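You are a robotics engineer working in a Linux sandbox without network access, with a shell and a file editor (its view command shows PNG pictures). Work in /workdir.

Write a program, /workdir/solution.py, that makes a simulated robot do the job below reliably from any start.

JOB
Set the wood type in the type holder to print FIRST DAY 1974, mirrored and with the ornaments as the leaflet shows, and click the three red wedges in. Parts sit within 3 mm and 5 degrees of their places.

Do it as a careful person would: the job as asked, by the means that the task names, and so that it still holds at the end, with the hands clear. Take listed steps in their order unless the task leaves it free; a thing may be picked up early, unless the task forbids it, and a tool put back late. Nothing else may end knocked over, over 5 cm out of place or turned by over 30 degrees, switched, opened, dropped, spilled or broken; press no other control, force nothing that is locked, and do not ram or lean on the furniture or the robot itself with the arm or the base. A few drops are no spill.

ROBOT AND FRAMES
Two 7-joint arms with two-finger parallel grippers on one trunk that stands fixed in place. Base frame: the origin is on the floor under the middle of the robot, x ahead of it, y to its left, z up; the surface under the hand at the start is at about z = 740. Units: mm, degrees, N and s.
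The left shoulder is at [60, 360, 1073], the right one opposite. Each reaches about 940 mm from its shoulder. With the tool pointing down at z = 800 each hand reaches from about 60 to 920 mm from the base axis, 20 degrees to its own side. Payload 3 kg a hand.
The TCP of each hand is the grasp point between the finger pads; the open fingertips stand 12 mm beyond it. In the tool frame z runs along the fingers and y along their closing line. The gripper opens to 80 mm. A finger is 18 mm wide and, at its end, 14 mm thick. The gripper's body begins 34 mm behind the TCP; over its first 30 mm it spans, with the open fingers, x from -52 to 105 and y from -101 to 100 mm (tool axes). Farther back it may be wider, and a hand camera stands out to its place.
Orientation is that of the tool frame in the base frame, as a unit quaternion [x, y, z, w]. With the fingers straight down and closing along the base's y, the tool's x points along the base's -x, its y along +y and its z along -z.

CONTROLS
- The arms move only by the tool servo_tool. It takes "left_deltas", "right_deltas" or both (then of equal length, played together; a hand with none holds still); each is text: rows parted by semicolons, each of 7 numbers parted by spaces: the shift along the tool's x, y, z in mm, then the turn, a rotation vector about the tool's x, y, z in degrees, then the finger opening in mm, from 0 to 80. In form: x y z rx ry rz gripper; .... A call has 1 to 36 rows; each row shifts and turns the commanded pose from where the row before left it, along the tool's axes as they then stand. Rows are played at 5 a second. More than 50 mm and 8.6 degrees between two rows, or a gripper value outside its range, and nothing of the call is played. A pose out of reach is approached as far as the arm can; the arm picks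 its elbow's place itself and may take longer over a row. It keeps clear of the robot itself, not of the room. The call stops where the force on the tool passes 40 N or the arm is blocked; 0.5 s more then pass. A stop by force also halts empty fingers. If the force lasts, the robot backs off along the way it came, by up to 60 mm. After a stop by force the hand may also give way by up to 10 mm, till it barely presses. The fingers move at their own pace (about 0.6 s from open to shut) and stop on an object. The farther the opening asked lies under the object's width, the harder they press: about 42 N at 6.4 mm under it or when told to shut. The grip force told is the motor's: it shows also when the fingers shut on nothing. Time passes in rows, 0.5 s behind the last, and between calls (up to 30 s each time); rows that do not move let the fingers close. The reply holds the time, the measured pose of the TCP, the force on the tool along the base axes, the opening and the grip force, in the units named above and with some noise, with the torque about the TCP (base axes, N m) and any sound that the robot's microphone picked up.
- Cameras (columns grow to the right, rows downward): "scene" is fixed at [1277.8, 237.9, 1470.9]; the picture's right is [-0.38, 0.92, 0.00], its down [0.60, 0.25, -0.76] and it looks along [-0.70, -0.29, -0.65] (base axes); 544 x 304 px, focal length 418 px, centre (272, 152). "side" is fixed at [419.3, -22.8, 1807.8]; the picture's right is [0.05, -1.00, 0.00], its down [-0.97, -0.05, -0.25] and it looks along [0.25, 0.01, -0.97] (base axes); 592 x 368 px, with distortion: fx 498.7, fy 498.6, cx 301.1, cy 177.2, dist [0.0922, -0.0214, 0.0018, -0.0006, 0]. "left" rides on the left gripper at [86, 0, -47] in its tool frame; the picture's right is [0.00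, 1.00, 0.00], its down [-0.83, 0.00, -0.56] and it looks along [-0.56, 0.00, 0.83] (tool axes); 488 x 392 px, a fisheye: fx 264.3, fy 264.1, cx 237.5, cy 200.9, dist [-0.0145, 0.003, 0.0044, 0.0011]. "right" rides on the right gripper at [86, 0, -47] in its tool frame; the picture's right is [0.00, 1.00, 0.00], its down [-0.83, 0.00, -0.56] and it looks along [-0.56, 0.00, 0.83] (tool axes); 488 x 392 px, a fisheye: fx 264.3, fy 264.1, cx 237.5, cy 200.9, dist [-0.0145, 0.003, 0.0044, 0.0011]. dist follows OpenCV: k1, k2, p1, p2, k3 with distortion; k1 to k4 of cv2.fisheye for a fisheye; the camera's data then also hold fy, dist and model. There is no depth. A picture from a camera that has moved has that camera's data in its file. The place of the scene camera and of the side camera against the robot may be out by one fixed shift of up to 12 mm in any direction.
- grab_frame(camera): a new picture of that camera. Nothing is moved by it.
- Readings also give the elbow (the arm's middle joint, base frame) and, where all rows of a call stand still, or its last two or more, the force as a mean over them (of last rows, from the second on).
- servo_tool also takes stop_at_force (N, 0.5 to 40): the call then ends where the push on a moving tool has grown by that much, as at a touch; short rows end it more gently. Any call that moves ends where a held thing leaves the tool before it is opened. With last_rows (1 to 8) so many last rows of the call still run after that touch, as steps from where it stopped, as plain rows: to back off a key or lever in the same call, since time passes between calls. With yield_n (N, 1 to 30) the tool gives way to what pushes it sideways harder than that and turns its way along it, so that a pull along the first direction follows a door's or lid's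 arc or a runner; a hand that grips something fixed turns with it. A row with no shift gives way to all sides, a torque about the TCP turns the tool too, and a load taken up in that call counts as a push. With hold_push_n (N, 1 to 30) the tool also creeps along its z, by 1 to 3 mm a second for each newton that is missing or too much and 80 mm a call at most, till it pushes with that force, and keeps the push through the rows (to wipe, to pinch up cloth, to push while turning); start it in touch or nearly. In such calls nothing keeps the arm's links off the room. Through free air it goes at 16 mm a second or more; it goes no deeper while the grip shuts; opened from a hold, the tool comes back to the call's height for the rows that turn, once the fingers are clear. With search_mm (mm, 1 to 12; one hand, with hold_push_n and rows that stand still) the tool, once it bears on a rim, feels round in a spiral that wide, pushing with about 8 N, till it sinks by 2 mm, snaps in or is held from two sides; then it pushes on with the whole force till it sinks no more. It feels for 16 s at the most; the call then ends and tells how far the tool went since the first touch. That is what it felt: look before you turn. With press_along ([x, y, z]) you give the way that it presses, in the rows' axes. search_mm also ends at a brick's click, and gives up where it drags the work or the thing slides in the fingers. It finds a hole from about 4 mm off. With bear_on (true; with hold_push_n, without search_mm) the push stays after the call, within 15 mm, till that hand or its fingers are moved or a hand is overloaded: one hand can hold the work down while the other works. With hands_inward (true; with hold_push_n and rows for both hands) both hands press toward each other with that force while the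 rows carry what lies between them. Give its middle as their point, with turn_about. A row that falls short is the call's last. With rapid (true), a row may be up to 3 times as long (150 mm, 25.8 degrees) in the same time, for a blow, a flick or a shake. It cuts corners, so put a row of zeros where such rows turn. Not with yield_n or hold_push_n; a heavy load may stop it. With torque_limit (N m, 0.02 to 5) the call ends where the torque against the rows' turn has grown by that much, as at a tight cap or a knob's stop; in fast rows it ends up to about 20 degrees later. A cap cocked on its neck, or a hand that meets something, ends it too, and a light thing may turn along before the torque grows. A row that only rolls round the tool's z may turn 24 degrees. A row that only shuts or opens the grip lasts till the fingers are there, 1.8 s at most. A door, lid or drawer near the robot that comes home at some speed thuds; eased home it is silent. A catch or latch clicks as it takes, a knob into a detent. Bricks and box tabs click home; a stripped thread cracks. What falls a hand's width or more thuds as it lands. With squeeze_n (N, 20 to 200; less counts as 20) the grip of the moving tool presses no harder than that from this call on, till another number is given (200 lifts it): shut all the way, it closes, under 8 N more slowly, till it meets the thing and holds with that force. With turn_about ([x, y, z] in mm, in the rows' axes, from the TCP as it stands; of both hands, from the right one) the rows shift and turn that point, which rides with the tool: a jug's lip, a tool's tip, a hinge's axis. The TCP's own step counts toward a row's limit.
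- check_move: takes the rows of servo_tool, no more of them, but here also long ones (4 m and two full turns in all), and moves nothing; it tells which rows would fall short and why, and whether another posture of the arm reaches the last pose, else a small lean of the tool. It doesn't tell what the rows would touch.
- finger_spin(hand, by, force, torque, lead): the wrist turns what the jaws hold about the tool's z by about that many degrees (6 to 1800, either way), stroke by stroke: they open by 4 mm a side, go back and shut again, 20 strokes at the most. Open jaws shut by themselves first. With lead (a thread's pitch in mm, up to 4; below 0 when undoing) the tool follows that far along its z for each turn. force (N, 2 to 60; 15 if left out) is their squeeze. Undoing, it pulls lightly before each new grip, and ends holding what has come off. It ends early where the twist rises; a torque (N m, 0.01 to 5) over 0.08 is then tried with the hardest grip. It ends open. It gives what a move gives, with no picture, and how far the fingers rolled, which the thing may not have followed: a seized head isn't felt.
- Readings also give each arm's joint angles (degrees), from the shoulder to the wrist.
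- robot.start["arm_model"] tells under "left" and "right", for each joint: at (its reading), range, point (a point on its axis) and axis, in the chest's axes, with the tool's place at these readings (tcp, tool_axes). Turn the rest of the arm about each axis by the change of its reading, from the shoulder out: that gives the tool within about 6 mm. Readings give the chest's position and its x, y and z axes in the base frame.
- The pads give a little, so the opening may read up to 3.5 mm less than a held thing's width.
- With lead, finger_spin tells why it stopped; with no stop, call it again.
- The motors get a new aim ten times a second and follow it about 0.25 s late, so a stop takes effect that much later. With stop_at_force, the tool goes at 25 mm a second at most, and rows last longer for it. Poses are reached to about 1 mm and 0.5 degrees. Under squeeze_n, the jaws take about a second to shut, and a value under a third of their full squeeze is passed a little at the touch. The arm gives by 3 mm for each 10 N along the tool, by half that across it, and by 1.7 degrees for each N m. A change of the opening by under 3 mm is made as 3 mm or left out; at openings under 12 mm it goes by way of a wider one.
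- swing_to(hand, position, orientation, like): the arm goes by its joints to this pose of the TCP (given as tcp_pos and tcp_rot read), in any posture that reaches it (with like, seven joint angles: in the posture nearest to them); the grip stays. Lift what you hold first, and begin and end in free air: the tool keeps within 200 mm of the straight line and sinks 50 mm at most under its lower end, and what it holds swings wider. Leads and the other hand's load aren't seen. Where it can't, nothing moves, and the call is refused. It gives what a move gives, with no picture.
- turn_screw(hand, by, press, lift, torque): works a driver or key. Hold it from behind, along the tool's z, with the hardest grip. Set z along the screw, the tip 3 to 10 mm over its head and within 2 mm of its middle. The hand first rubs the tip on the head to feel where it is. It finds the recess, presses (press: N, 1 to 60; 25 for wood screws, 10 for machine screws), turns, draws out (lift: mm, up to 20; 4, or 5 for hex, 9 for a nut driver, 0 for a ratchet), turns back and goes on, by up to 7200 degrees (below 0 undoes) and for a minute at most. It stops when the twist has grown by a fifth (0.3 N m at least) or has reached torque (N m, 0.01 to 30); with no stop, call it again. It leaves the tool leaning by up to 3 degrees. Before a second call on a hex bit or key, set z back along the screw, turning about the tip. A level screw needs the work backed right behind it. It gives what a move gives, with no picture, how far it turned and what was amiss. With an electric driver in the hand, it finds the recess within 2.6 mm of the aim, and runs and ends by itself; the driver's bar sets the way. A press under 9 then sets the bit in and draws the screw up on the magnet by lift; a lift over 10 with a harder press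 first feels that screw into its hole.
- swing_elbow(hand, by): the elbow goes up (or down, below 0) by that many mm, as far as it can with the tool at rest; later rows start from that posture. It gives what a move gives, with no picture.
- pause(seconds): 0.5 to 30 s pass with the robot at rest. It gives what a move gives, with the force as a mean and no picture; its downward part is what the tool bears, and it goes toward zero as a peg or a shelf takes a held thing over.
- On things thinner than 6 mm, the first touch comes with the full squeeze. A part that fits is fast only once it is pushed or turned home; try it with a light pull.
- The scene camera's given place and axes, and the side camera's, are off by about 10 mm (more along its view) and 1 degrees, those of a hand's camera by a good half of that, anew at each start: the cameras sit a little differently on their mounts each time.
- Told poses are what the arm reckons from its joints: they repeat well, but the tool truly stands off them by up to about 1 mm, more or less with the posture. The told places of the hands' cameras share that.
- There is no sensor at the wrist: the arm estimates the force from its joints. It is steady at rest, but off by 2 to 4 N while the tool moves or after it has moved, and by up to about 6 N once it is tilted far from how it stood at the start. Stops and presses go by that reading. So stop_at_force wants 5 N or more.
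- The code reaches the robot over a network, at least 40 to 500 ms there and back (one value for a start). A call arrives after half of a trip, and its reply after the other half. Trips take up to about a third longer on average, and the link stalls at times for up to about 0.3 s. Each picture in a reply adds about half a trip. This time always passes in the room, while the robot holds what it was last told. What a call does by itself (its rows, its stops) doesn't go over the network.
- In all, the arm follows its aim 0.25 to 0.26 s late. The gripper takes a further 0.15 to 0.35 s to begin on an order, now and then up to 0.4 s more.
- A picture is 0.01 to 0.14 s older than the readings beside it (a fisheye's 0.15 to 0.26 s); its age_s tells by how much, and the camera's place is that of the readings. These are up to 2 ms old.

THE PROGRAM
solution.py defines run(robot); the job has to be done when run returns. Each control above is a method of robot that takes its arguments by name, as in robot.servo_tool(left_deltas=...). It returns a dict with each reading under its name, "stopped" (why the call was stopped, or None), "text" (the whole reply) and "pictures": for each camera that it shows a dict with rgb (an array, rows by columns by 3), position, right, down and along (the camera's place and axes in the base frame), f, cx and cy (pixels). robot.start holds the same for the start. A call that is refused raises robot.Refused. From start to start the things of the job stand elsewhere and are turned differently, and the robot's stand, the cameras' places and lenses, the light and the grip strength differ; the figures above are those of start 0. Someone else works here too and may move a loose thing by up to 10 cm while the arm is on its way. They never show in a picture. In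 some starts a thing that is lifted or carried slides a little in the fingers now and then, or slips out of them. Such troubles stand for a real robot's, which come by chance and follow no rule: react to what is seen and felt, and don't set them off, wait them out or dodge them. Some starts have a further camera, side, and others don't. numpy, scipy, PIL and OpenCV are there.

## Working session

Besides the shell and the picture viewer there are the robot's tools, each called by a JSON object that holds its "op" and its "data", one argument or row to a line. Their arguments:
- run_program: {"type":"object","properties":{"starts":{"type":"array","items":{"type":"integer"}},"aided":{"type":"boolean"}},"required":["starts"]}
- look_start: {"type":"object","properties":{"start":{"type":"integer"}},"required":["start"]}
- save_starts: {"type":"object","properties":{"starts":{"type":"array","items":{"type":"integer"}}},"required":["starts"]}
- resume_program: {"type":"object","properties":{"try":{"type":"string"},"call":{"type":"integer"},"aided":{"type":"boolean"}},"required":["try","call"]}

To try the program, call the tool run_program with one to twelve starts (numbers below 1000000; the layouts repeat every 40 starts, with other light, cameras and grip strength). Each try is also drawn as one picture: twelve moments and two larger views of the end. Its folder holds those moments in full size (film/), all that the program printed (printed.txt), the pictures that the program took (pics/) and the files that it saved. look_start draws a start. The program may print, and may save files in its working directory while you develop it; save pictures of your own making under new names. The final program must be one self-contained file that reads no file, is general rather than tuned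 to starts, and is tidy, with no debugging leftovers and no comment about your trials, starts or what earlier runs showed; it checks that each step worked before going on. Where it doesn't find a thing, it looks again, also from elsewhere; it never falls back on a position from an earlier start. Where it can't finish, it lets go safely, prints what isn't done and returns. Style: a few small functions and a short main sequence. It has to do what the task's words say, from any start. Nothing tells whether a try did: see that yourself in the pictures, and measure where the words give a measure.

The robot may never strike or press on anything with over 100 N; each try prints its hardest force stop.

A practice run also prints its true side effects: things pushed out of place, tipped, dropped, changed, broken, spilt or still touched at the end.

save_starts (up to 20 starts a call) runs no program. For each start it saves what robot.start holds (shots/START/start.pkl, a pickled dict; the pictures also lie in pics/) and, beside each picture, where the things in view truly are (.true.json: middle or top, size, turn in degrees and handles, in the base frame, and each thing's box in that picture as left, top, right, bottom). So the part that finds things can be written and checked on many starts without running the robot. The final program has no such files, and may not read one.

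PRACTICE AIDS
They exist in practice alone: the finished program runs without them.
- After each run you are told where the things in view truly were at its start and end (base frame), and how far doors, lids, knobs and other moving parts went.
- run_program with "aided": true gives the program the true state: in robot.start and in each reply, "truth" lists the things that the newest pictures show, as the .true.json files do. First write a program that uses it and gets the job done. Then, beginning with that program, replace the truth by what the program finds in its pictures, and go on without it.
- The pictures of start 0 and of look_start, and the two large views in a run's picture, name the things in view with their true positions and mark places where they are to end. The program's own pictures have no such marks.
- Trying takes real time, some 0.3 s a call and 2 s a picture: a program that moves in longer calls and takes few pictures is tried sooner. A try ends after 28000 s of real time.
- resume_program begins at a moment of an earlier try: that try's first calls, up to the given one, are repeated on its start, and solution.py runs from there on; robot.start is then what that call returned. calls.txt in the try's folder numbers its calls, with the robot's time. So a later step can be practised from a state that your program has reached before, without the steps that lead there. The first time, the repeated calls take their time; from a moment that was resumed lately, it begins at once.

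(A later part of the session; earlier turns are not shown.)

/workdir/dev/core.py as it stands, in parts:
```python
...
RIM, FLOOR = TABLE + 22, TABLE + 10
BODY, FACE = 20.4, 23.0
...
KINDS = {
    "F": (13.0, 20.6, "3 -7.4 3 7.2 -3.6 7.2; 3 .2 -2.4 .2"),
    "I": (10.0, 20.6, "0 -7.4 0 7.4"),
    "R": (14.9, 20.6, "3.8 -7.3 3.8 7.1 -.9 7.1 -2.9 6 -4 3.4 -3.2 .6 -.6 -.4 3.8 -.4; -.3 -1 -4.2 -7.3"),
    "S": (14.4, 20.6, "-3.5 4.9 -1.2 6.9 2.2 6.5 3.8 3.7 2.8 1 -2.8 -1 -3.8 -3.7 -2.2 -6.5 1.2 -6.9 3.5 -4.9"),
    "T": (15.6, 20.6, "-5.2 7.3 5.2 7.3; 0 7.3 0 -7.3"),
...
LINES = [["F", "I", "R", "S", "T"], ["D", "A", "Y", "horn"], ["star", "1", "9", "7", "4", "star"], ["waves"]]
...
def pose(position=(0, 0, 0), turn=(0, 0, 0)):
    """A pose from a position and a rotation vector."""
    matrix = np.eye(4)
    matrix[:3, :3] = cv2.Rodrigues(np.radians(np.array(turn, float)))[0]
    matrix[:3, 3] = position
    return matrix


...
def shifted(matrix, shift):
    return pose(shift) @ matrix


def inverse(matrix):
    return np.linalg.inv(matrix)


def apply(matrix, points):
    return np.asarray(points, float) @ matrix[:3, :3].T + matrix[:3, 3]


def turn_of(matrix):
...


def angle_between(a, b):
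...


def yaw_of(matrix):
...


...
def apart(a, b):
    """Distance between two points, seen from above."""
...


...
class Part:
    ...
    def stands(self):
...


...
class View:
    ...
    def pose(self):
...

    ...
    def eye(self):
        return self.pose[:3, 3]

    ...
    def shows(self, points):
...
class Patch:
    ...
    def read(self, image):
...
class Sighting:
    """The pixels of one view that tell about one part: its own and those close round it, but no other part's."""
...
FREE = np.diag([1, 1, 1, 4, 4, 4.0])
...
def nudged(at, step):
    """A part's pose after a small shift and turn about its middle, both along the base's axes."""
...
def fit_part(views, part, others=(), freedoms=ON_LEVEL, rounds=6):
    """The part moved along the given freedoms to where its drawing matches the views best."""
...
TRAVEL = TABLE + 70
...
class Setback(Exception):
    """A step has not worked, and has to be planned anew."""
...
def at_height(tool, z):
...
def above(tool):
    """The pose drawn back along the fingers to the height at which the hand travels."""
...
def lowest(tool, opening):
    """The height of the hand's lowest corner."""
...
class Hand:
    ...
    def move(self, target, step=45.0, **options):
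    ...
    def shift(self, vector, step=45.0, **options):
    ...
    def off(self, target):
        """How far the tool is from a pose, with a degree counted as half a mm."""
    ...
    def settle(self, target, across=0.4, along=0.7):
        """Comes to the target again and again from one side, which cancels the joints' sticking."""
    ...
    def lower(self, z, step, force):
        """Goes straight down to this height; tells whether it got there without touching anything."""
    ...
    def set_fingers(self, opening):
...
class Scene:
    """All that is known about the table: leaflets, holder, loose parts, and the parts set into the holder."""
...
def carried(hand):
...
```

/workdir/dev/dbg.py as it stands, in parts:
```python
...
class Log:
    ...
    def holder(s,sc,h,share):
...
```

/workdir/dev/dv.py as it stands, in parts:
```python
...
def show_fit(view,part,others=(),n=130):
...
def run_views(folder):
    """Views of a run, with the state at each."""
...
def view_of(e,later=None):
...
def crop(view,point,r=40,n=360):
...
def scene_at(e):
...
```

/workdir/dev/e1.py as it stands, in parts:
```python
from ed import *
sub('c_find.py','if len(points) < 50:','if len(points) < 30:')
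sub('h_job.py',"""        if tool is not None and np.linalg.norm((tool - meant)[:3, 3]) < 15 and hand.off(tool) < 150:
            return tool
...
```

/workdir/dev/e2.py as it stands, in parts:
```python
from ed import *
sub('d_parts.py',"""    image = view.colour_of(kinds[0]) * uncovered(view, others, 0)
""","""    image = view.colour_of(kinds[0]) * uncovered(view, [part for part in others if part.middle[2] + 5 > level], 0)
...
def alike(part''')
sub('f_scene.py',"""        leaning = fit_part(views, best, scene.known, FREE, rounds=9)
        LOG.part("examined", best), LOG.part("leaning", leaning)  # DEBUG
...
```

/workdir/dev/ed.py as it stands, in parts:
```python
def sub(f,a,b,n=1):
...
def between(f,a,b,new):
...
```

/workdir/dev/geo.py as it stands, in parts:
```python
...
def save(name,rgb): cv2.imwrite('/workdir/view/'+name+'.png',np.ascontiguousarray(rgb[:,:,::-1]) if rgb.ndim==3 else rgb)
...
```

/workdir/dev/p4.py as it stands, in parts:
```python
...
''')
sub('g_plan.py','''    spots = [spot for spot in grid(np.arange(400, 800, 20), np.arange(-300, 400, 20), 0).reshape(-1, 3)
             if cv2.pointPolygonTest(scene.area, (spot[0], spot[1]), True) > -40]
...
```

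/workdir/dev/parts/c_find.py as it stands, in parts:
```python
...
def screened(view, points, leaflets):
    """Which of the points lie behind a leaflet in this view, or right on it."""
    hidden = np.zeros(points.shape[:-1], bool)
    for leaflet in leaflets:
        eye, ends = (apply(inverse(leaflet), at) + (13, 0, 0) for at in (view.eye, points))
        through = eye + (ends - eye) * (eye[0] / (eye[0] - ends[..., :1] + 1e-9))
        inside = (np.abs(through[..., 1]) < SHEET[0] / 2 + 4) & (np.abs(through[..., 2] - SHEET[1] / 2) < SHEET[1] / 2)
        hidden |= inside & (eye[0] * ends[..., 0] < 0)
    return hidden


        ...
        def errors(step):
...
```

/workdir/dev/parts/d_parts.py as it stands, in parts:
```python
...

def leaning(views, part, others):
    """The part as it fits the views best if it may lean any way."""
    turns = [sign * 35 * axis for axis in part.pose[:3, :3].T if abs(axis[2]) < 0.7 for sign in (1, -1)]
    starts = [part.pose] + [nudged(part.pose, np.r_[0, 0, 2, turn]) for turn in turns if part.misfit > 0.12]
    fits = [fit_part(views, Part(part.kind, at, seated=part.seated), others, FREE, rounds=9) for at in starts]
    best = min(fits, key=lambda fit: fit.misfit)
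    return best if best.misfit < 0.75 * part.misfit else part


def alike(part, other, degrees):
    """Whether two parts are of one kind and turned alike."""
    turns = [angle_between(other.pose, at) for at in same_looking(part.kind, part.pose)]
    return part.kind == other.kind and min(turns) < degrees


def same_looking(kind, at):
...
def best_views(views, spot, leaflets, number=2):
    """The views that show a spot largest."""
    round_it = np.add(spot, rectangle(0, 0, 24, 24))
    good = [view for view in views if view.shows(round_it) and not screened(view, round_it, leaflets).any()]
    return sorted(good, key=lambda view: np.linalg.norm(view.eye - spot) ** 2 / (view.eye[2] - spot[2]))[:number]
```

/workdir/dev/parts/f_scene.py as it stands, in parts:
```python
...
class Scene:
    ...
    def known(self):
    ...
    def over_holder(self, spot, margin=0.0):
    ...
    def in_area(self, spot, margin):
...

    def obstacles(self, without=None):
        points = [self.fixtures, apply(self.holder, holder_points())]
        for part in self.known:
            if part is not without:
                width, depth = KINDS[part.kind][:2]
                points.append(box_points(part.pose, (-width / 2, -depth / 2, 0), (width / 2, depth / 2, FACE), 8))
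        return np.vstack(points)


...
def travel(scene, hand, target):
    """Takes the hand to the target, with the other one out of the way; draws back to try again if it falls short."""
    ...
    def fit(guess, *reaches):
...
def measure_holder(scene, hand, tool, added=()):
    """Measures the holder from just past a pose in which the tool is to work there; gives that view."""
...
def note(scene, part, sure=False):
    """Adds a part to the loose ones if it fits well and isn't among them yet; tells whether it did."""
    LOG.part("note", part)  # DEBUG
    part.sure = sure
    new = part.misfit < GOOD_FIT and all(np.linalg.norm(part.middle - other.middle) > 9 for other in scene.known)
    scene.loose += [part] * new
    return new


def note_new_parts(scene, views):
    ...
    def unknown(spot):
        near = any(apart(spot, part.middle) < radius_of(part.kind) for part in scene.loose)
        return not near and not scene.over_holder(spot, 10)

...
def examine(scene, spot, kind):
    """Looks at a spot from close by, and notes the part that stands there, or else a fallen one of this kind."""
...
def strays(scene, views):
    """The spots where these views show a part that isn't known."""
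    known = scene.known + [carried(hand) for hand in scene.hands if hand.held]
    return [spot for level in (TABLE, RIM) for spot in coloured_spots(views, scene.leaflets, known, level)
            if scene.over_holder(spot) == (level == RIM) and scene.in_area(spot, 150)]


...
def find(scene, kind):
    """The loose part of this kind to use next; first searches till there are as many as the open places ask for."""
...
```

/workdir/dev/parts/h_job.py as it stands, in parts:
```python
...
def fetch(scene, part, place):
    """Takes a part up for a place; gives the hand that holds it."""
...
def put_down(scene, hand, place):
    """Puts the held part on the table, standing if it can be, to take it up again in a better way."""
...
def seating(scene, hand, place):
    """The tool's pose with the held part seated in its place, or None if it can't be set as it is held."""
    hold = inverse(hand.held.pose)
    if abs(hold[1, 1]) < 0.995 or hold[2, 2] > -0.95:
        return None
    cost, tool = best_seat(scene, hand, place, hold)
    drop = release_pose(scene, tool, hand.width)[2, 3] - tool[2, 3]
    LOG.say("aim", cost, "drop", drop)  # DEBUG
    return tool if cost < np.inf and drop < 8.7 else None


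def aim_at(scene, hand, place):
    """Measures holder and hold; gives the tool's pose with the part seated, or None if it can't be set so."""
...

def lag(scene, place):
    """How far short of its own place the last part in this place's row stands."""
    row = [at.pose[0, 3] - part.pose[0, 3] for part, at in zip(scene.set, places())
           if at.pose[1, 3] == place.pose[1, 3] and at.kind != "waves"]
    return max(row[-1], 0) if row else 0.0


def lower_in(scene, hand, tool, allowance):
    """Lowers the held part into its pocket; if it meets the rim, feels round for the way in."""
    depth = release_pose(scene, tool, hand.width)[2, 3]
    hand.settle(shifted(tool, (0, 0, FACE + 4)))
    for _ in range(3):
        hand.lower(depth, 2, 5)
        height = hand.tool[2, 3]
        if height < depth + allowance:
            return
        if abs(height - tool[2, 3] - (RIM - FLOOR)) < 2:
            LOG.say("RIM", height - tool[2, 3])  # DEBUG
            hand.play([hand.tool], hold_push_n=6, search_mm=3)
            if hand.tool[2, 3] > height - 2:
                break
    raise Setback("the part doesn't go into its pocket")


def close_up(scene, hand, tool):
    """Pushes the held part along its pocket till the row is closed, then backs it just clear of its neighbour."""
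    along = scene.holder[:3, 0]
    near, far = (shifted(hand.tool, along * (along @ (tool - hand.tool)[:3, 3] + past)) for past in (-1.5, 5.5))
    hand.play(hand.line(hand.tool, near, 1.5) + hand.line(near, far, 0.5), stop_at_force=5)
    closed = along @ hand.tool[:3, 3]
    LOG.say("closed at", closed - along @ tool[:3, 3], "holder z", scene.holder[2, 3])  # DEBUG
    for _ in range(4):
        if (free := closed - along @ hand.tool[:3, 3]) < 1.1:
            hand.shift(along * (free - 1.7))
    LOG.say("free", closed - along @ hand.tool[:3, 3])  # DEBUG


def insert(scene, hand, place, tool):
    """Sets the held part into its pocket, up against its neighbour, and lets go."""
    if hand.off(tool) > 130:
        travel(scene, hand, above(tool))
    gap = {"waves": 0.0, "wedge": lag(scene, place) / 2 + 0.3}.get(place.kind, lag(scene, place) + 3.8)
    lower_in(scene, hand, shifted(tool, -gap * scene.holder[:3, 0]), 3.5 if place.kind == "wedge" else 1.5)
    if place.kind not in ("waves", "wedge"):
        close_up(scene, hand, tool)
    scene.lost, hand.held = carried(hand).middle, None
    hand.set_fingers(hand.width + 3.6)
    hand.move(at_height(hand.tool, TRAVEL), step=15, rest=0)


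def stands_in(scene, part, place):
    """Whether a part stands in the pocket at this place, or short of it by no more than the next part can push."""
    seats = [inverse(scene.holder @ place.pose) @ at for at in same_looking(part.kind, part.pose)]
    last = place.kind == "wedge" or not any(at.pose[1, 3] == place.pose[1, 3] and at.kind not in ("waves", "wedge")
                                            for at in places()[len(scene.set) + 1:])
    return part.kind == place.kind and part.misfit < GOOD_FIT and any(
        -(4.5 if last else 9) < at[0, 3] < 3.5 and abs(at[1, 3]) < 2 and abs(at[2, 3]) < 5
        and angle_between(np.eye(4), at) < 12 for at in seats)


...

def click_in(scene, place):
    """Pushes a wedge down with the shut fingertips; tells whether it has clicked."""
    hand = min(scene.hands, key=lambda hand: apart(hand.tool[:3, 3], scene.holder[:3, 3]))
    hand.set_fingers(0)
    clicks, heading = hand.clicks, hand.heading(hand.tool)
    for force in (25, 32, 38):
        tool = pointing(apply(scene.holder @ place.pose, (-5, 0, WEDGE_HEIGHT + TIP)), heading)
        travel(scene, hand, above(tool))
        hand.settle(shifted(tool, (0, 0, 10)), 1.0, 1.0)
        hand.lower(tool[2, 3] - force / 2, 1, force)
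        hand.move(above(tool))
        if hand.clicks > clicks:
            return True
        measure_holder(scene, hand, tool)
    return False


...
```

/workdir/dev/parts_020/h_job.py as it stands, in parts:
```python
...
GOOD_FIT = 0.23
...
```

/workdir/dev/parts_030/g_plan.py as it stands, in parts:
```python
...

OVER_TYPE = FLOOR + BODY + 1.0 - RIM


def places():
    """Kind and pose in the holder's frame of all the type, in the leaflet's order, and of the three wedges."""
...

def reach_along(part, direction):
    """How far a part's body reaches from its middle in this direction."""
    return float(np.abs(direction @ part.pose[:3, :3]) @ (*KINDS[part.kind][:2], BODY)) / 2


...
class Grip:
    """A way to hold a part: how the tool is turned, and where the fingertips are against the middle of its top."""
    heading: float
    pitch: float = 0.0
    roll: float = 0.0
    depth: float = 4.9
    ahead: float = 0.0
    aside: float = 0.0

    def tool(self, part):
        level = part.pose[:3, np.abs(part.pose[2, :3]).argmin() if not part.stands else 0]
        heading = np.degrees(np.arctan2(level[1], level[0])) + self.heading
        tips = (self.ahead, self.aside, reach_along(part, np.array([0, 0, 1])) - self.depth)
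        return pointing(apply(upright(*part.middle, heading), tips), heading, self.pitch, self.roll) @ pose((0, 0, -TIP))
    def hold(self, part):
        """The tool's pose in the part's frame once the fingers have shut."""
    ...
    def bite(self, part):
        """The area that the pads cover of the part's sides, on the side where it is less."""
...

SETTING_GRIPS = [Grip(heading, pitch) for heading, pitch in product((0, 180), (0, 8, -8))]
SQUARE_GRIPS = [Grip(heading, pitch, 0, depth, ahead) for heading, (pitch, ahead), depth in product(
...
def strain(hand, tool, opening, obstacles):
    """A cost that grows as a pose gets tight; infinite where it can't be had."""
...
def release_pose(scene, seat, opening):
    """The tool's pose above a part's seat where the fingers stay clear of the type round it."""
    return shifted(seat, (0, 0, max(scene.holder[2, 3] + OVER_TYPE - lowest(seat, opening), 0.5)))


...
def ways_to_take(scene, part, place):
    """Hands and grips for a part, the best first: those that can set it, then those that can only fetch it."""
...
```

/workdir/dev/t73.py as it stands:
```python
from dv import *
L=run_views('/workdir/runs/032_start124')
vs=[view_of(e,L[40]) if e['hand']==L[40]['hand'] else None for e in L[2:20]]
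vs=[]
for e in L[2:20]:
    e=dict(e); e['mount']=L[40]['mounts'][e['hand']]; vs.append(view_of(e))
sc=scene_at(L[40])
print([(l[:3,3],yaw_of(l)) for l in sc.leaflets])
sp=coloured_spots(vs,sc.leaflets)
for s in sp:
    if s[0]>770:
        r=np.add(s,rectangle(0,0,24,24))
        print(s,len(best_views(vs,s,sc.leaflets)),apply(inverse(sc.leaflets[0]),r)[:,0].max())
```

```bash
cd /workdir/dev; cat > e3.py <<'EOF'
from ed import *
# leaflet margin
sub('c_find.py',"+ (13, 0, 0) for at","+ (8, 0, 0) for at")
sub('d_parts.py',"""    good = [view for view in views if view.shows(round_it) and not screened(view, round_it, leaflets).any()]
""","""    good = [view for view in views if view.shows(round_it) and not screened(view, (round_it + spot) / 2, leaflets).any()]
""")
# neighbouring kit
sub('f_scene.py',"""    def obstacles(self""",'''    def in_kit(self, spot):
        """Whether a spot lies among the things of the neighbouring kit."""
        return any(spot[0] > leaflet[0, 3] - 280 and spot[1] > leaflet[1, 3] - 190 for leaflet in self.leaflets[1:])

    def obstacles(self''')
sub('f_scene.py',"""    new = part.misfit < GOOD_FIT and all(np.linalg.norm(part.middle - other.middle) > 9 for other in scene.known)
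""","""    new = part.misfit < GOOD_FIT and not scene.in_kit(part.middle) and all(
        np.linalg.norm(part.middle - other.middle) > 9 for other in scene.known)
""")
sub('f_scene.py',"return not near and not scene.over_holder(spot, 10)","return not (near or scene.over_holder(spot, 10) or scene.in_kit(spot))")
sub('f_scene.py',"and scene.in_area(spot, 150)]","and scene.in_area(spot, 150) and not scene.in_kit(spot)]")
# leaning
between('d_parts.py','def leaning(','def alike(','''def leaning(views, part, others):
    """The part as it fits the views best if it may lean any way."""
    starts = [part.pose]
    if 0.12 < part.misfit < 0.5:
        sightings = [sighting for view in views if (sighting := Sighting(view, part, others, 8)).seen > 0.3]
        turns = Rotation.random(1200, random_state=0).as_rotvec(degrees=True)
        starts += sorted((nudged(part.pose, np.r_[0, 0, 0, turn]) for turn in turns),
                         key=lambda at: sum(np.sum(s.errors(part.kind, at) ** 2) for s in sightings))[:8]
    fits = [fit_part(views, Part(part.kind, at, seated=part.seated), others, FREE, rounds=9) for at in starts]
    best = min(fits, key=lambda fit: fit.misfit)
    return best if best.misfit < 0.75 * part.misfit else part


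''')
# fingertips above the faces
sub('g_plan.py',"OVER_TYPE = FLOOR + BODY + 1.0 - RIM\n\n\ndef places","OVER_TYPE = FLOOR + FACE + 0.6 - RIM\n\n\n@lru_cache(None)\ndef places")
sub('g_plan.py',"def reach_along(",'''def row_of(place):
    """The places that lie in one pocket with this one."""
    beside = [other for other in places() if other.pose[1, 3] == place.pose[1, 3] and other.kind != "waves"]
    return [place] if place.kind == "waves" else beside


def reach_along(''')
sub('g_plan.py',"depth: float = 4.9","depth: float = 4.2")
sub('g_plan.py',"SETTING_GRIPS = [Grip(heading, pitch) for heading, pitch in product((0, 180), (0, 8, -8))]",
 "SETTING_GRIPS = [Grip(heading, pitch, 0, 3.6 if pitch else 4.2) for heading, pitch in product((0, 180), (0, 8, -8))]")
sub('h_job.py',"drop < 8.7","drop < 9.2")
sub('h_job.py',"3.5 if place.kind == \"wedge\" else 1.5","2.5 if place.kind == \"wedge\" else 1.5")
between('h_job.py','def lag(','def lower_in(','''def lag(scene, place):
    """How far short of its own place the last part in this place's row stands."""
    row = [at.pose[0, 3] - part.pose[0, 3] for part, at in zip(scene.set, places()) if at in row_of(place)]
    return max(row[-1], 0) if row else 0.0


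''')
sub('h_job.py',"Pushes the held part along its pocket till the row is closed, then backs it just clear of its neighbour.",
 "Pushes along the pocket, to about this pose, till the row is closed; then backs just clear of the touch.")
between('h_job.py','def stands_in(','def click_in(','''def shortfall(scene, part, place):
    """How far short of this place a part stands, the right way round, in the place's pocket; None if it doesn't."""
    room = place.pose[0, 3] - row_of(place)[-1].pose[0, 3] + 4.5
    for at in same_looking(part.kind, part.pose):
        miss = inverse(scene.holder @ place.pose) @ at
        along, across, up = miss[:3, 3]
        if -room < along < 3.5 and abs(across) < 2 and abs(up) < 5 and angle_between(np.eye(4), miss) < 12:
            return -along
    return None


def check_seat(scene, hand, place, tool):
    """Looks where the part has come to stand."""
    view = measure_holder(scene, hand, tool, [place])
    seen = fit_part([view], Part(place.kind, scene.holder @ place.pose, seated=True), scene.known)
    miss = inverse(scene.holder @ place.pose) @ seen.pose  # DEBUG
    LOG.say("seat", place.kind, miss[:3, 3], "yaw", yaw_of(miss), "misfit", seen.misfit)  # DEBUG
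    if seen.misfit < GOOD_FIT and shortfall(scene, seen, place) is not None:
        scene.loose.append(seen)
    else:
        examine(scene, apply(scene.holder @ place.pose, (-6, 0, 10)), place.kind)


def push_home(scene, part, place, short):
    """Pushes a part that stands short of its place along its pocket, with the shut fingertips."""
    def behind(grip, gap):
        return grip.tool(Part(place.kind, scene.holder @ place.pose @ pose((-KINDS[place.kind][0] / 2 - 9 - gap, 0, -1.5))))

    hand, grip = min(product(scene.hands, SETTING_GRIPS),
                     key=lambda way: way[1].awkwardness + strain(way[0], behind(way[1], short), 0, scene.fixtures))
    scene.loose.remove(part)
    scene.lost, hand.opening = part.middle, 0.0
    measure_holder(scene, hand, behind(grip, 0), [Part(place.kind, place.pose @ pose((-short, 0, 0)))])
    start = behind(grip, short + 3)
    travel(scene, hand, above(start))
    hand.settle(shifted(start, (0, 0, 14)), 1.0, 1.0)
    if hand.lower(start[2, 3], 2, 5):
        close_up(scene, hand, behind(grip, 0))
    hand.move(at_height(hand.tool, TRAVEL), step=15, rest=0)
    check_seat(scene, hand, place, behind(grip, 0))


def accept(scene, part, place, short):
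    """Counts a part as set if the next one can close the gap before it, or else pushes it on; tells which."""
    if place in row_of(place)[:-1] and short > (3.5 if place is row_of(place)[-2] else 7):
        push_home(scene, part, place, short)
        return False
    scene.loose.remove(part)
    scene.set.append(Part(place.kind, place.pose @ pose((-short, 0, 0))))
    return True


def set_part(scene, place):
    """Takes a part of the right kind a step nearer to the place; tells whether one stands there."""
    hand = next((hand for hand in scene.hands if hand.held), None)
    if hand is None:
        part = find(scene, place.kind)
        if (short := shortfall(scene, part, place)) is not None:
            return accept(scene, part, place, short)
        hand = fetch(scene, part, place)
    hand.misses += 1
    tool = aim_at(scene, hand, place) if hand.misses <= 2 else None
    if tool is None:
        put_down(scene, hand, place)
    else:
        insert(scene, hand, place, tool)
        check_seat(scene, hand, place, tool)
    return False


''')
EOF
python e3.py; sh build.sh
cat > t71.py <<'EOF'
from dv import *
def sh(t,p): print(t,p.kind,p.middle,'%.0f up %.2f %.2f'%(yaw_of(p.pose),p.pose[2,2],p.misfit),turn_of(p.pose), 'level %.1f'%p.level)
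ims=[]
def ex(run,a,b,spot,kind):
    L=run_views('/workdir/runs/'+run); vs=[view_of(e) for e in L[a:b]]; sc=scene_at(L[a])
    sc.loose=[p for p in sc.loose if apart(p.middle,spot)>12]
    t=time.time()
    C.views_round=lambda *a: vs
    C.examine(sc,np.array(spot,float),kind)
    p=sc.loose[-1]; sh('last',p); print(time.time()-t)
    ims.append(np.hstack([show_fit(v,p,sc.known[:-1] if 0 else [o for o in sc.known if o is not p],130) for v in vs]))
    pl=[x for x in places() if x.kind==kind][0]
    for n,(c,h,g) in zip(range(2),ways_to_take(sc,p,pl)): print('  ',round(c,1),h.name,g,g.bite(p),g.hold(p)[:3,1])
ex('030_start39',33,36,(687,69,762),'F')
ex('032_start137',69,72,(728,99,762),'horn')
ex('032_start137',75,78,(723,112,772),'horn')
save('a',np.hstack(ims))
EOF
python t71.py; python t73.py
```

```text
last F [688.31  69.39 761.23] 177 up 0.00 0.05 [  42.55  102.91 -105.49] level 749.2
30.111247301101685
   34.4 left Grip(heading=270, pitch=0, roll=0, depth=7.5, ahead=0, aside=0.0) 56.17060461786302 [0. 0. 1.]
   34.5 right Grip(heading=270, pitch=0, roll=0, depth=7.5, ahead=0, aside=0.0) 56.17060461786302 [0. 0. 1.]
last horn [729.79  98.62 764.75] -87 up 0.66 0.08 [-38.39  37.26 -81.28] level 750.1
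29.321064949035645
last horn [723.34 111.64 770.07] -32 up 0.87 0.09 [ -8.89  28.48 -28.17] level 751.6
30.239081621170044
   13.9 right Grip(heading=90, pitch=-39, roll=0, depth=7.5, ahead=2, aside=0.0) 38.28549920013668 [ 0.11 -0.97 -0.23]
   14.4 left Grip(heading=90, pitch=-39, roll=0, depth=7.5, ahead=2, aside=0.0) 38.28549920013668 [ 0.11 -0.97 -0.23]
[(array([833.34, -11.52, 745.2 ]), np.float64(1.491312984450826)), (array([841.99, 620.56, 745.2 ]), np.float64(-0.7209663221955568))]
[ 820. -388.  753.] 2 -13.27558562899992
[810. 232. 753.] 2 -7.958947769365182
[808.  84. 753.] 2 -13.026131030544889
[782. -50. 753.] 2 -38.55534286977502
[818. 290. 753.] 2 0.2741500368281322
[ 786. -228.  753.] 2 -39.10429301981469
[810.  10. 753.] 2 -12.962526464033203
[778. 188. 753.] 2 -36.6540741536088
[1012. -440.  753.] 2 151.7729615615293
[782. 748. 753.] 2 -20.569505940292856
[1004.  408.  753.] 2 163.95987410384583
[ 996. -202.  753.] 2 143.28544548928892
[ 920. -212.  753.] 1 77.2644220683593
[906. 426. 753.] 2 79.52382723503001
```

View /workdir/view/a.png

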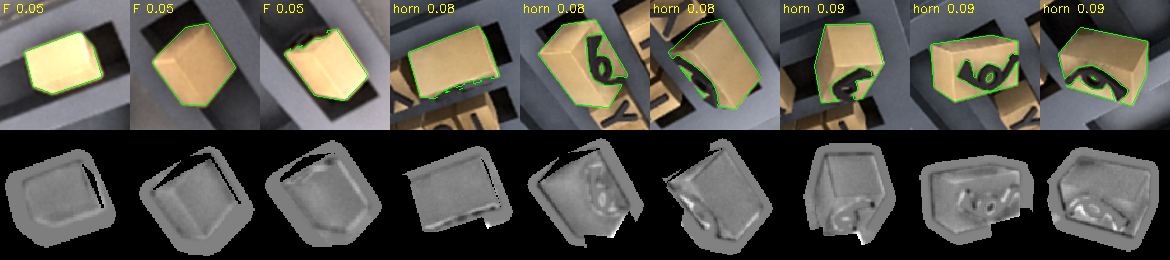

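```bash
cd /workdir/dev; cat exp/chaos.py; cat exp.sh; cat exp/_head.py | head -30
```

```text
MODE=MODE_
_aim,_run,_done=aim_at,run,set()
def aim_at(scene,hand,place):
    n=len(scene.set); rng=scene.rng
    if n not in _done and rng.random()<P_:
        _done.add(n)
        over=MODE=='holder' or (MODE=='mix' and rng.random()<.5)
        for _ in range(50):
            hd=hand.heading(hand.tool)+rng.uniform(-40,40)
            if over: t=pointing(apply(scene.holder,(rng.uniform(-90,90),rng.uniform(-58,58),TRAVEL-RIM)),hd)
            else:
                spots=free_spots(scene,scene.obstacles()); s=spots[rng.integers(len(spots))]
                t=pointing((s[0],s[1],TRAVEL+10),hd,*([rng.choice([-55,45]),0] if rng.random()<.5 else [0,rng.choice([-42,42])]))
                if lowest(t,30)<TABLE+42: t=shifted(t,(0,0,TABLE+42-lowest(t,30)))
            if hand.leeway(t)>25 and clearance(t,40,scene.fixtures)>15: break
        travel(scene,hand,t)
        held,hand.held=hand.held,None
        hand.set_fingers(hand.width+8); hand.set_fingers(0); hand.held=held
        r=hand.robot.grab_frame(camera='scene'); c=carried(hand).middle
        LOG.say('DROP',place.kind,'holder' if over else 'table',c,apply(inverse(scene.holder),c))
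        raise Setback('dropped')
    return _aim(scene,hand,place)
def run(robot):
    Scene.rng=np.random.default_rng(int(sum(robot.start['left_tcp_pos']))+SEED_)
    _run(robot)
#!/bin/sh
cat /workdir/dev/parts/[a-z]_*.py > /workdir/dev/core.py; cat /workdir/dev/core.py /workdir/dev/exp/_head.py /workdir/dev/exp/$1.py > /workdir/solution.py


import pickle
def load_states(folder):
    out=[]; f=open('/workdir/runs/'+folder+'/views.pkl','rb')
    while True:
        try: out.append(pickle.load(f))
        except Exception: return out
def resumed(robot,folder,n):
    L=load_states(folder); e=L[n]; scene=Scene(robot); LOG.start(scene)
    for hand in scene.hands:
        mine=[x for x in L[:n+1] if x['hand']==hand.name]
        later=[x for x in L if x['hand']==hand.name]
        if 'mounts' in e: hand.mount=e['mounts'][hand.name]; hand.balance=e['balances'][hand.name]
        elif later: hand.mount=later[-1]['mount']; hand.balance=mine[-1]['balance']
        hand.opening=hand.width
        if e['hand']==hand.name and e['held']: hand.held=Part(*e['held']); hand.opening=0
    scene.holder=e['holder']; scene.leaflets=e['leaflets']; scene.area=e['area']
    scene.fixtures=np.vstack([leaflet_points(l,i>0) for i,l in enumerate(scene.leaflets)])
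    scene.loose=[Part(*p) for p in e['loose']]; scene.set=[Part(*p) for p in e['set']]
    return scene
def truth(reply,*names):
    for t in reply.get('truth',[]):
        if not names or any(n in t['name'] for n in names): LOG.say('TRUTH',t['name'],t.get('centre'),t.get('size'),t.get('turn'),{k:v for k,v in t.items() if k not in('name','centre','size','turn','box')})
```

```bash
cd /workdir/dev; cat > exp/lag.py <<'EOF'

_insert,_run,_done=insert,run,set()
def insert(scene,hand,place,tool):
    n=len(scene.set); rng=scene.rng
    if n not in _done and place.kind not in ('waves','wedge') and rng.random()<(0.8 if place is row_of(place)[-2] else 0.3):
        _done.add(n)
        gap=rng.uniform(5,10) if place is row_of(place)[-2] else rng.uniform(9,20)
        LOG.say('LAG',place.kind,gap)
        lower_in(scene, hand, shifted(tool, -gap * scene.holder[:3, 0]), 1.5)
        scene.lost, hand.held = carried(hand).middle, None
        hand.set_fingers(hand.width + 3.6)
        hand.move(at_height(hand.tool, TRAVEL), step=15, rest=0)
        return
    return _insert(scene,hand,place,tool)
def run(robot):
    Scene.rng=np.random.default_rng(int(sum(robot.start['left_tcp_pos'])))
    _run(robot)
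EOF
sh exp.sh lag
```

```text
(no output)
```

{"op": "run_program", "data": {
  "starts": [124,137]
}}

```text
start 124: the program ran to its end; ended at 1248 s after 551 calls; force stops 0; side effects: none; picture: runs/033_start124/film.png
truly, at the start (base frame, mm): type holder middle [657.0, -11.0, 751.0], turned -112.0 degrees; letter f type middle [534.0, -160.0, 752.0], turned -33.0 degrees; letter i type middle [781.0, 191.0, 752.0], turned 137.0 degrees; letter r type middle [737.0, 253.0, 752.0], turned -176.0 degrees; letter s type middle [545.0, 96.0, 752.0], turned 2.0 degrees; letter t type middle [629.0, 225.0, 752.0], turned 3.0 degrees; letter d type middle [470.0, -4.0, 752.0], turned 7.0 degrees; letter a type middle [809.0, 87.0, 752.0], turned -174.0 degrees; letter y type middle [812.0, 236.0, 752.0], turned 125.0 degrees; post horn type middle [675.0, -216.0, 752.0], turned 33.0 degrees; star type middle [604.0, 359.0, 752.0], turned 90.0 degrees; figure one type middle [784.0, -49.0, 752.0], turned 30.0 degrees; figure nine type middle [819.0, 294.0, 752.0], turned 168.0 degrees; figure seven type middle [807.0, 10.0, 752.0], turned 88.0 degrees; figure four type middle [463.0, 105.0, 752.0], turned -162.0 degrees; star type middle [735.0, 181.0, 752.0], turned -152.0 degrees
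truly, at the end (base frame, mm): type holder middle [657.0, -11.0, 751.0], turned -112.0 degrees; letter f type middle [666.0, -77.0, 762.0], turned -112.0 degrees; letter i type middle [670.0, -67.0, 762.0], turned 68.0 degrees; letter r type middle [675.0, -55.0, 762.0], turned -112.0 degrees; letter s type middle [681.0, -42.0, 762.0], turned 68.0 degrees; letter t type middle [686.0, -27.0, 762.0], turned -112.0 degrees; letter d type middle [633.0, -70.0, 762.0], turned -113.0 degrees; letter a type middle [639.0, -54.0, 762.0], turned -113.0 degrees; letter y type middle [646.0, -39.0, 762.0], turned -112.0 degrees; post horn type middle [655.0, -15.0, 762.0], turned -113.0 degrees; star type middle [628.0, 7.0, 762.0], turned 68.0 degrees; figure one type middle [606.0, -47.0, 762.0], turned -112.0 degrees; figure nine type middle [611.0, -35.0, 762.0], turned -112.0 degrees; figure seven type middle [616.0, -22.0, 762.0], turned -112.0 degrees; figure four type middle [622.0, -8.0, 762.0], turned -112.0 degrees; star type middle [601.0, -59.0, 762.0], turned 68.0 degrees
While setting the I: the I has slipped out of the fingers.
The type is set and the three wedges have clicked in.

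start 137: the program ran to its end; ended at 1428 s after 588 calls; force stops 0; side effects: none; picture: runs/033_start137/film.png
truly, at the start (base frame, mm): type holder middle [730.0, 98.0, 751.0], turned -88.0 degrees; letter f type middle [610.0, 119.0, 752.0], turned 129.0 degrees; letter i type middle [843.0, -87.0, 752.0], turned 107.0 degrees; letter r type middle [546.0, 296.0, 752.0], turned -121.0 degrees; letter s type middle [639.0, -218.0, 752.0], turned 26.0 degrees; letter t type middle [591.0, 15.0, 752.0], turned 65.0 degrees; letter d type middle [634.0, 205.0, 752.0], turned -170.0 degrees; letter a type middle [575.0, -23.0, 752.0], turned 71.0 degrees; letter y type middle [874.0, 386.0, 752.0], turned -55.0 degrees; post horn type middle [547.0, -270.0, 752.0], turned -71.0 degrees; star type middle [588.0, 479.0, 752.0], turned 58.0 degrees; figure one type middle [685.0, -25.0, 752.0], turned -94.0 degrees; figure nine type middle [618.0, 400.0, 752.0], turned 113.0 degrees; figure seven type middle [838.0, 243.0, 752.0], turned 14.0 degrees; figure four type middle [791.0, 315.0, 752.0], turned 135.0 degrees; star type middle [673.0, 270.0, 752.0], turned -64.0 degrees
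truly, at the end (base frame, mm): type holder middle [731.0, 98.0, 751.0], turned -87.0 degrees; letter f type middle [767.0, 41.0, 762.0], turned -88.0 degrees; letter i type middle [766.0, 53.0, 762.0], turned 93.0 degrees; letter r type middle [766.0, 66.0, 762.0], turned -87.0 degrees; letter s type middle [765.0, 81.0, 762.0], turned 93.0 degrees; letter t type middle [764.0, 96.0, 762.0], turned -87.0 degrees; letter d type middle [734.0, 34.0, 762.0], turned -87.0 degrees; letter a type middle [733.0, 51.0, 762.0], turned -87.0 degrees; letter y type middle [732.0, 67.0, 762.0], turned -88.0 degrees; post horn type middle [730.0, 92.0, 762.0], turned -88.0 degrees; star type middle [700.0, 30.0, 762.0], turned -87.0 degrees; figure one type middle [700.0, 44.0, 762.0], turned -87.0 degrees; figure nine type middle [699.0, 57.0, 762.0], turned -87.0 degrees; figure seven type middle [699.0, 71.0, 762.0], turned -87.0 degrees; figure four type middle [698.0, 86.0, 762.0], turned -87.0 degrees; star type middle [697.0, 102.0, 762.0], turned -87.0 degrees
While setting the F: the part doesn't go into its pocket.
While setting the D: the D isn't as it was seen before.
The type is set and the three wedges have clicked in.
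```

```bash
cd /workdir/runs; for s in 124 137; do echo == $s; grep -E "LAG|seat|closed|SETBACK|RIM|examined|heard" 033_start$s/debug.txt | sed 's/holder z.*//; s/misfit/m/; s/move.*heard/heard/; s/stopped.*//' | cut -c1-70 | awk '{$1="";printf "%s;",$0} END{print ""}'; done; n=$(grep -n "doesn't go" 033_start137/debug.txt | head -1 | cut -d: -f1); sed -n "$((n-14)),$((n+14))p" 033_start137/debug.txt | cut -c1-250
```

```text
== 124
 LAG F 11.16; seat F [-0.22 0.32 0. ] yaw -0.10 m 0.33; examined F [670.57 -66.1 760.2 ] yaw -111.7 up 1.00 m 0.09; closed at 1.01; seat F [-0.38 -0.02 0. ] yaw 0.78 m 0.09; SETBACK the I has slipped out of the fingers; examined I [754.69 133.48 750.2 ] yaw 122.2 up 1.00 m 0.11; closed at 0.19; seat I [-1.15 0.31 0. ] yaw 0.09 m 0.08; LAG R 14.67; seat R [ 0.27 0.32 -0. ] yaw 0.54 m 0.38; examined R [680.51 -41.01 760.2 ] yaw -112.0 up 1.00 m 0.12; closed at 2.02; seat R [1.06 0.1 0. ] yaw 0.06 m 0.14; closed at 2.33; seat S [0.9 0.26 0. ] yaw 0.17 m 0.11; LAG T 6.27; seat T [-1.06 0.13 0. ] yaw 14.59 m 0.44; examined T [688.54 -21.61 760.2 ] yaw -112.1 up 1.00 m 0.10; closed at 2.56; seat T [ 1.42 -0.55 0. ] yaw -0.02 m 0.09; closed at -0.12; seat D [-0.9 -0.27 0. ] yaw 0.11 m 0.12; closed at 1.06; seat A [-1.21 0.04 0. ] yaw -0.37 m 0.08; closed at 0.90; seat Y [0.31 0.32 0. ] yaw 0.46 m 0.06; closed at 1.52; seat horn [-0.01 -0.2 -0. ] yaw -0.37 m 0.11; closed at 0.70; seat star [-1.19 0.08 0. ] yaw -1.16 m 0.07; closed at 1.30; seat 1 [-0.48 0.2 0. ] yaw -0.54 m 0.12; closed at 1.05; seat 9 [-0.6 0.23 0. ] yaw 0.56 m 0.11; closed at 2.17; seat 7 [ 0.24 -0.03 -0. ] yaw 0.37 m 0.09; LAG 4 14.11; seat 4 [0. 0. 0.] yaw -0.00 m 0.64; examined 4 [627.31 6.15 760.2 ] yaw -111.8 up 1.00 m 0.11; closed at 2.49; seat 4 [ 1.04 -0.19 -0. ] yaw -0.93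 m 0.14; LAG star 5.12; seat star [-3.86 -0.33 0. ] yaw -0.26 m 0.08; closed at 3.11; seat star [ 1.85 -0.4 -0. ] yaw 0.24 m 0.12; seat waves [-0.42 0.18 0. ] yaw 0.55 m 0.12; seat wedge [-0.4 -0.3 -0. ] yaw -1.14 m 0.04; heard: snap', "; seat wedge [-0.02 -0.04 -0. ] yaw -0.71 m 0.04; heard: snap', "; seat wedge [-0.61 0.14 -0. ] yaw -0.30 m 0.04; heard: snap', ";
== 137
 LAG F 18.58; RIM 11.85; SETBACK the part doesn't go into its pocket; closed at 0.26; seat F [-1.18 -0.12 -0. ] yaw 0.71 m 0.09; closed at 0.78; seat I [-0.54 -0.3 -0. ] yaw -0.25 m 0.14; closed at 0.67; seat R [-0.73 -0.29 -0. ] yaw -0.31 m 0.11; LAG S 15.03; seat S [ 0.67 -0.05 0. ] yaw -0.69 m 0.36; examined S [762.8 93.25 760.2 ] yaw -87.3 up 1.00 m 0.12; closed at 1.88; seat S [0.96 0.06 0. ] yaw 0.53 m 0.17; LAG T 6.29; seat T [1.03 1.48 0. ] yaw 8.89 m 0.39; examined T [763.26 100.69 760.2 ] yaw -87.6 up 1.00 m 0.11; closed at 2.93; seat T [1.34 0.09 0. ] yaw -0.40 m 0.14; SETBACK the D isn't as it was seen before; examined D [610.4 266.96 750.2 ] yaw -164.8 up 1.00 m 0.11; closed at 0.98; seat D [ 2.03 0.55 -0. ] yaw -8.63 m 0.39; examined D [732.14 38.97 760.2 ] yaw -86.9 up 1.00 m 0.12; closed at 1.48; seat A [-0.72 -0.09 -0. ] yaw 0.50 m 0.11; closed at 0.87; seat Y [-0.35 -0.06 -0. ] yaw 0.47 m 0.17; LAG horn 6.29; seat horn [-5.2 0.28 -0. ] yaw 0.71 m 0.27; examined horn [730.07 98.78 760.2 ] yaw -86.7 up 1.00 m 0.12; closed at 2.58; seat horn [1.07 0.12 0. ] yaw 0.78 m 0.13; closed at -0.11; seat star [-1.41 -0.33 -0. ] yaw -0.67 m 0.07; closed at 1.09; seat 1 [-0.39 -0.08 -0. ] yaw 0.19 m 0.12; closed at 0.33; seat 9 [-0.14 -0.01 -0. ] yaw 0.61 m 0.12; closed at 1.11; seat 7 [ 0.3 -0.03 0. ] yaw 0.42 m 0.09; closed at 1.24; seat 4 [-0.19 -0.35 -0. ] yaw -0.47 m 0.10; LAG star 5.63; seat star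 [-0.58 0.14 -0. ] yaw -3.79 m 0.35; examined star [695.36 107.12 760.2 ] yaw 92.6 up 1.00 m 0.11; closed at 3.74; seat star [-0.17 0.37 0. ] yaw 0.07 m 0.08; seat waves [-0.56 0.48 -0. ] yaw 0.35 m 0.11; seat wedge [-0.26 -0.27 -0. ] yaw 1.25 m 0.05; heard: snap', "; seat wedge [0.26 0.05 0. ] yaw 0.69 m 0.03; heard: snap', "; seat wedge [-0.53 0.3 -0. ] yaw -0.64 m 0.05; heard: snap', ";
 191 holder [730.58  98.4  761.51] yaw -87.61 tilt [ 0.   -0.03] share 0.97
 191 hold F change [-0.96  0.15  0.  ] [-0.  0. -0.] misfit 0.05
 191 hold F change [-1.15  0.16 -0.03] [-0.  -2.4 -0. ] misfit 0.03
 191 aim 2.97 drop 8.41
 191 LAG F 18.58
 194   move r [765.86  57.9  804.85] hd 92 err [-0.36 -3.9  21.55] w 19.8 F [-0.1 -0.8  0.4] t 163.80  
 195   move r [765.86  57.9  804.85] hd 92 err [-1.06 -3.1  19.45] w 19.8 F [-0.2 -0.4  0.3] t 164.90  
 197   move r [765.86  57.9  804.85] hd 92 err [-1.06 -3.5  16.45] w 19.8 F [ 0.3 -1.   0.7] t 166.40  
 198   move r [765.86  57.9  804.85] hd 92 err [-0.86 -3.8  14.65] w 19.8 F [-0.3  0.1  1.3] t 167.50  
 199   move r [765.86  57.9  804.85] hd 92 err [-0.76 -3.4  12.05] w 19.8 F [-0.6  0.5  0.9] t 169.10  
 201   move r [765.86  57.9  804.85] hd 92 err [-1.46 -2.7   9.65] w 19.8 F [-0.6  0.5  2.2] t 170.40  
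 206   move r [764.4   55.2  786.26] hd 92 err [-1.   -1.8   3.44] w 19.8 F [ 0.3 -0.4  1.7] t 174.40 {'stop_at_force': 5} ["stopped in row 15 (right hand): the force on the tool changed by as much as was asked; the commanded pose now lies on the row
 206 RIM 11.85
 227   move r [763.4  53.4 789.7] hd 92 err [-0.6  2.  -0.2] w 19.8 F [ 0.1 -1.4  6.9] t 191.90 {'hold_push_n': 6, 'search_mm': 3} ['the right tool went since the first touch: [-0.8, 2.3, -0.1]']
 227 SETBACK the part doesn't go into its pocket
 230   move r [762.79  52.54 810.  ] hd 92 err [ 0.51  0.26 -4.5 ] w 19.8 F [-0.1 -1.3  0.3] t 195.30  
 230 aim 2.97 drop 8.41
 234   move r [766.64  39.34 880.  ] hd 92 err [-0.14  0.26 -0.3 ] w 19.8 F [-0.3 -0.9  1.3] t 197.40  
 235 view 32 right elbow [350.9, -222.0, 1126.0]
 236 holder [730.54  98.71 761.54] yaw -87.62 tilt [ 0.01 -0.07] share 0.97
 236 hold F change [-0.08  0.17  0.  ] [-0. -0.  0.] misfit 0.05
 236 hold F change [ 0.11  0.17 -0.34] [ 0.   -2.46  0.  ] misfit 0.03
 236 aim 3.09 drop 8.45
 239   move r [766.61  43.37 804.85] hd 92 err [0.69 0.13 0.35] w 19.8 F [ 0.9 -0.6  0.5] t 201.00  
 241   move r [766.61  43.37 804.85] hd 92 err [-0.61 -0.17 -0.65] w 19.8 F [-0.2 -0.8 -0.3] t 202.90  
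 244   move r [766.61  43.37 804.85] hd 92 err [-0.21  0.03  0.45] w 19.8 F [ 0.  -1.   0.8] t 204.80  
 248   move r [766.4  43.4 786.3] hd 92 err [ 0.2 -0.2 -0.2] w 19.8 F [-0.6 -1.4  1.2] t 207.80 {'stop_at_force': 5} 
 251   move r [766.98  34.08 786.1 ] hd 92 err [-0.68  5.22  0.2 ] w 19.8 F [-0.1  0.1  0.4] t 211.10 {'stop_at_force': 5} ["stopped in row 11 (right hand): the force on the tool changed by as much as was asked; the commanded pose now lies on the row
 251 closed at 0.26 holder z 761.54
```

```bash
cd /workdir/runs; n=$(grep -n "seat D" 033_start137/debug.txt | head -1 | cut -d: -f1); sed -n "$((n-22)),$((n))p" 033_start137/debug.txt | cut -c1-175; cd ../dev; cat > t74.py <<'EOF'
from dv import *
import re
L=run_views('/workdir/runs/033_start137')
T=open('/workdir/runs/033_start137/debug.txt').read().split('\n')
i=[k for k,l in enumerate(T) if 'seat D' in l][0]; n=[int(re.search(r'view (\d+)',l).group(1)) for l in T[:i] if ' view ' in l][-1]
ims=[crop(view_of(L[k]),np.array([733,38,768.]),35,280) for k in (n-1,n,n+1,n+2)]
save('a',np.hstack(ims))
EOF
python t74.py
```

```text
 707   move l [610.6 266.7 767.1] hd -166 err [ 0.5  0.5 -0.8] w 28.8 F [-1.9 -0.3  0.8] t 620.20 {'stop_at_force': 8} 
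 709   move l [611.1 267.2 766.3] hd -166 err [-0.1  0.   0.1] w 19.8 F [-1.8 -0.4  0.9] t 622.30  
 710   move l [610.94 266.93 810.  ] hd -166 err [-0.44 -0.13 -0.2 ] w 19.8 F [-1.5 -0.1 -0.6] t 623.80  
 710 aim 0.63 drop 8.26
 713   move l [734.  -12.3 810. ] hd -88 err [-1.3 -0.7  0.1] w 19.8 F [0.1 0.  0.2] t 627.50  
 714 view 67 left elbow [343.0, 221.0, 1158.2]
 715 holder [730.33  97.4  762.19] yaw -87.60 tilt [ 0.03 -0.03] share 0.99
 715 hold D change [-0.55  0.34 -0.  ] [-0. -0. -0.] misfit 0.05
 715 hold D change [ 0.42  0.15 -0.94] [ 0.   -1.73 -0.  ] misfit 0.05
 715 aim 0.63 drop 8.19
 717   move l [732.47  38.28 804.63] hd -88 err [0.93 0.42 0.17] w 19.8 F [-0.2 -0.2 -0.3] t 630.70  
 719   move l [732.47  38.28 804.63] hd -88 err [-0.27  0.22  0.37] w 19.8 F [-0.1 -0.3  0.3] t 632.60  
 721   move l [732.2   38.5  785.81] hd -88 err [ 0.5  -0.3  -0.21] w 19.8 F [-0.2 -0.2  0.5] t 635.70 {'stop_at_force': 5} 
 725   move l [733.08  29.   785.61] hd -88 err [-0.48  4.5  -0.41] w 19.8 F [-0.8  0.7  0.3] t 639.60 {'stop_at_force': 5} ["stopped in row 15 (left hand): the force on the t
 725 closed at 0.98 holder z 762.19
 727   move l [732.53  35.2  785.2 ] hd -88 err [-0.13 -0.5   0.6 ] w 19.8 F [-1.5 -0.4  0.6] t 641.00  
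 727 free 1.21
 728   move l [732.4  34.7 785.8] hd -88 err [-0.2 -0.2  0.4] w 22.6 F [-2.  -0.6  1.3] t 642.50  
 730   move l [732.2  34.5 810. ] hd -88 err [-0.3  0.6 -0.8] w 22.9 F [-1.   0.  -0.2] t 643.70  
 731   move l [734.55 -11.48 810.  ] hd -88 err [ 0.35 -0.12  0.1 ] w 22.9 F [-1.2  0.2  0.4] t 645.70  
 732 view 68 left elbow [343.9, 222.0, 1156.1]
 732 holder [729.82  97.2  762.17] yaw -87.56 tilt [ 0.04 -0.07] share 1.00
 732 seat D [ 2.03  0.55 -0.  ] yaw -8.63 misfit 0.39
```

View /workdir/view/a.png

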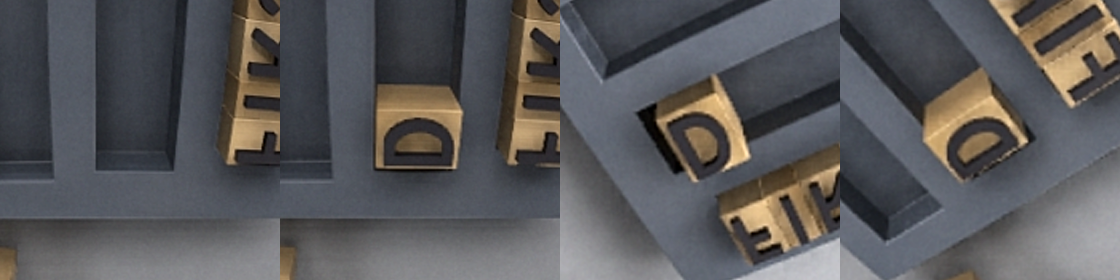

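```bash
cd /workdir/dev; cat > e4.py <<'EOF'
from ed import *
sub('g_plan.py',"OVER_TYPE = FLOOR + FACE + 0.6 - RIM\n\n\n","\n")
sub('g_plan.py','''    """The tool's pose above a part's seat where the fingers stay clear of the type round it."""
    return shifted(seat, (0, 0, max(scene.holder[2, 3] + OVER_TYPE - lowest(seat, opening), 0.5)))
''','''    """The tool's pose above a part's seat where the fingers stay clear of the type before it and beside it."""
    tips = scene.holder[2, 3] + FLOOR - RIM + (BODY + 1.0 if len(scene.set) < len(LINES[0]) else FACE + 0.6)
    return shifted(seat, (0, 0, max(tips - lowest(seat, opening), 0.5)))
''')
sub('h_job.py',"""    depth = release_pose(scene, tool, hand.width)[2, 3]
    hand.settle(shifted(tool, (0, 0, FACE + 4)))
""","""    depth, ready = release_pose(scene, tool, hand.width)[2, 3], shifted(tool, (0, 0, FACE + 4))
    hand.settle(ready)
    if hand.off(ready) > 2.5:
        raise Setback("the arm falls short of the pocket")
""")
sub('h_job.py',"""    if place.kind not in ("waves", "wedge"):
        close_up(scene, hand, tool)
""","""    if place in row_of(place)[1:-1]:
        close_up(scene, hand, tool)
    elif place in row_of(place)[:-1]:
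        hand.shift((gap - 1.5) * scene.holder[:3, 0], step=1, stop_at_force=5)
""")
EOF
python e4.py; sh build.sh; sed -n 1,8p parts/g_plan.py
```

```text
# ---------------------------------------------------------------- planning


@lru_cache(None)
def places():
    """Kind and pose in the holder's frame of all the type, in the leaflet's order, and of the three wedges."""
    result = []
    for (x, y, length, _), line in zip(POCKETS, LINES):
```

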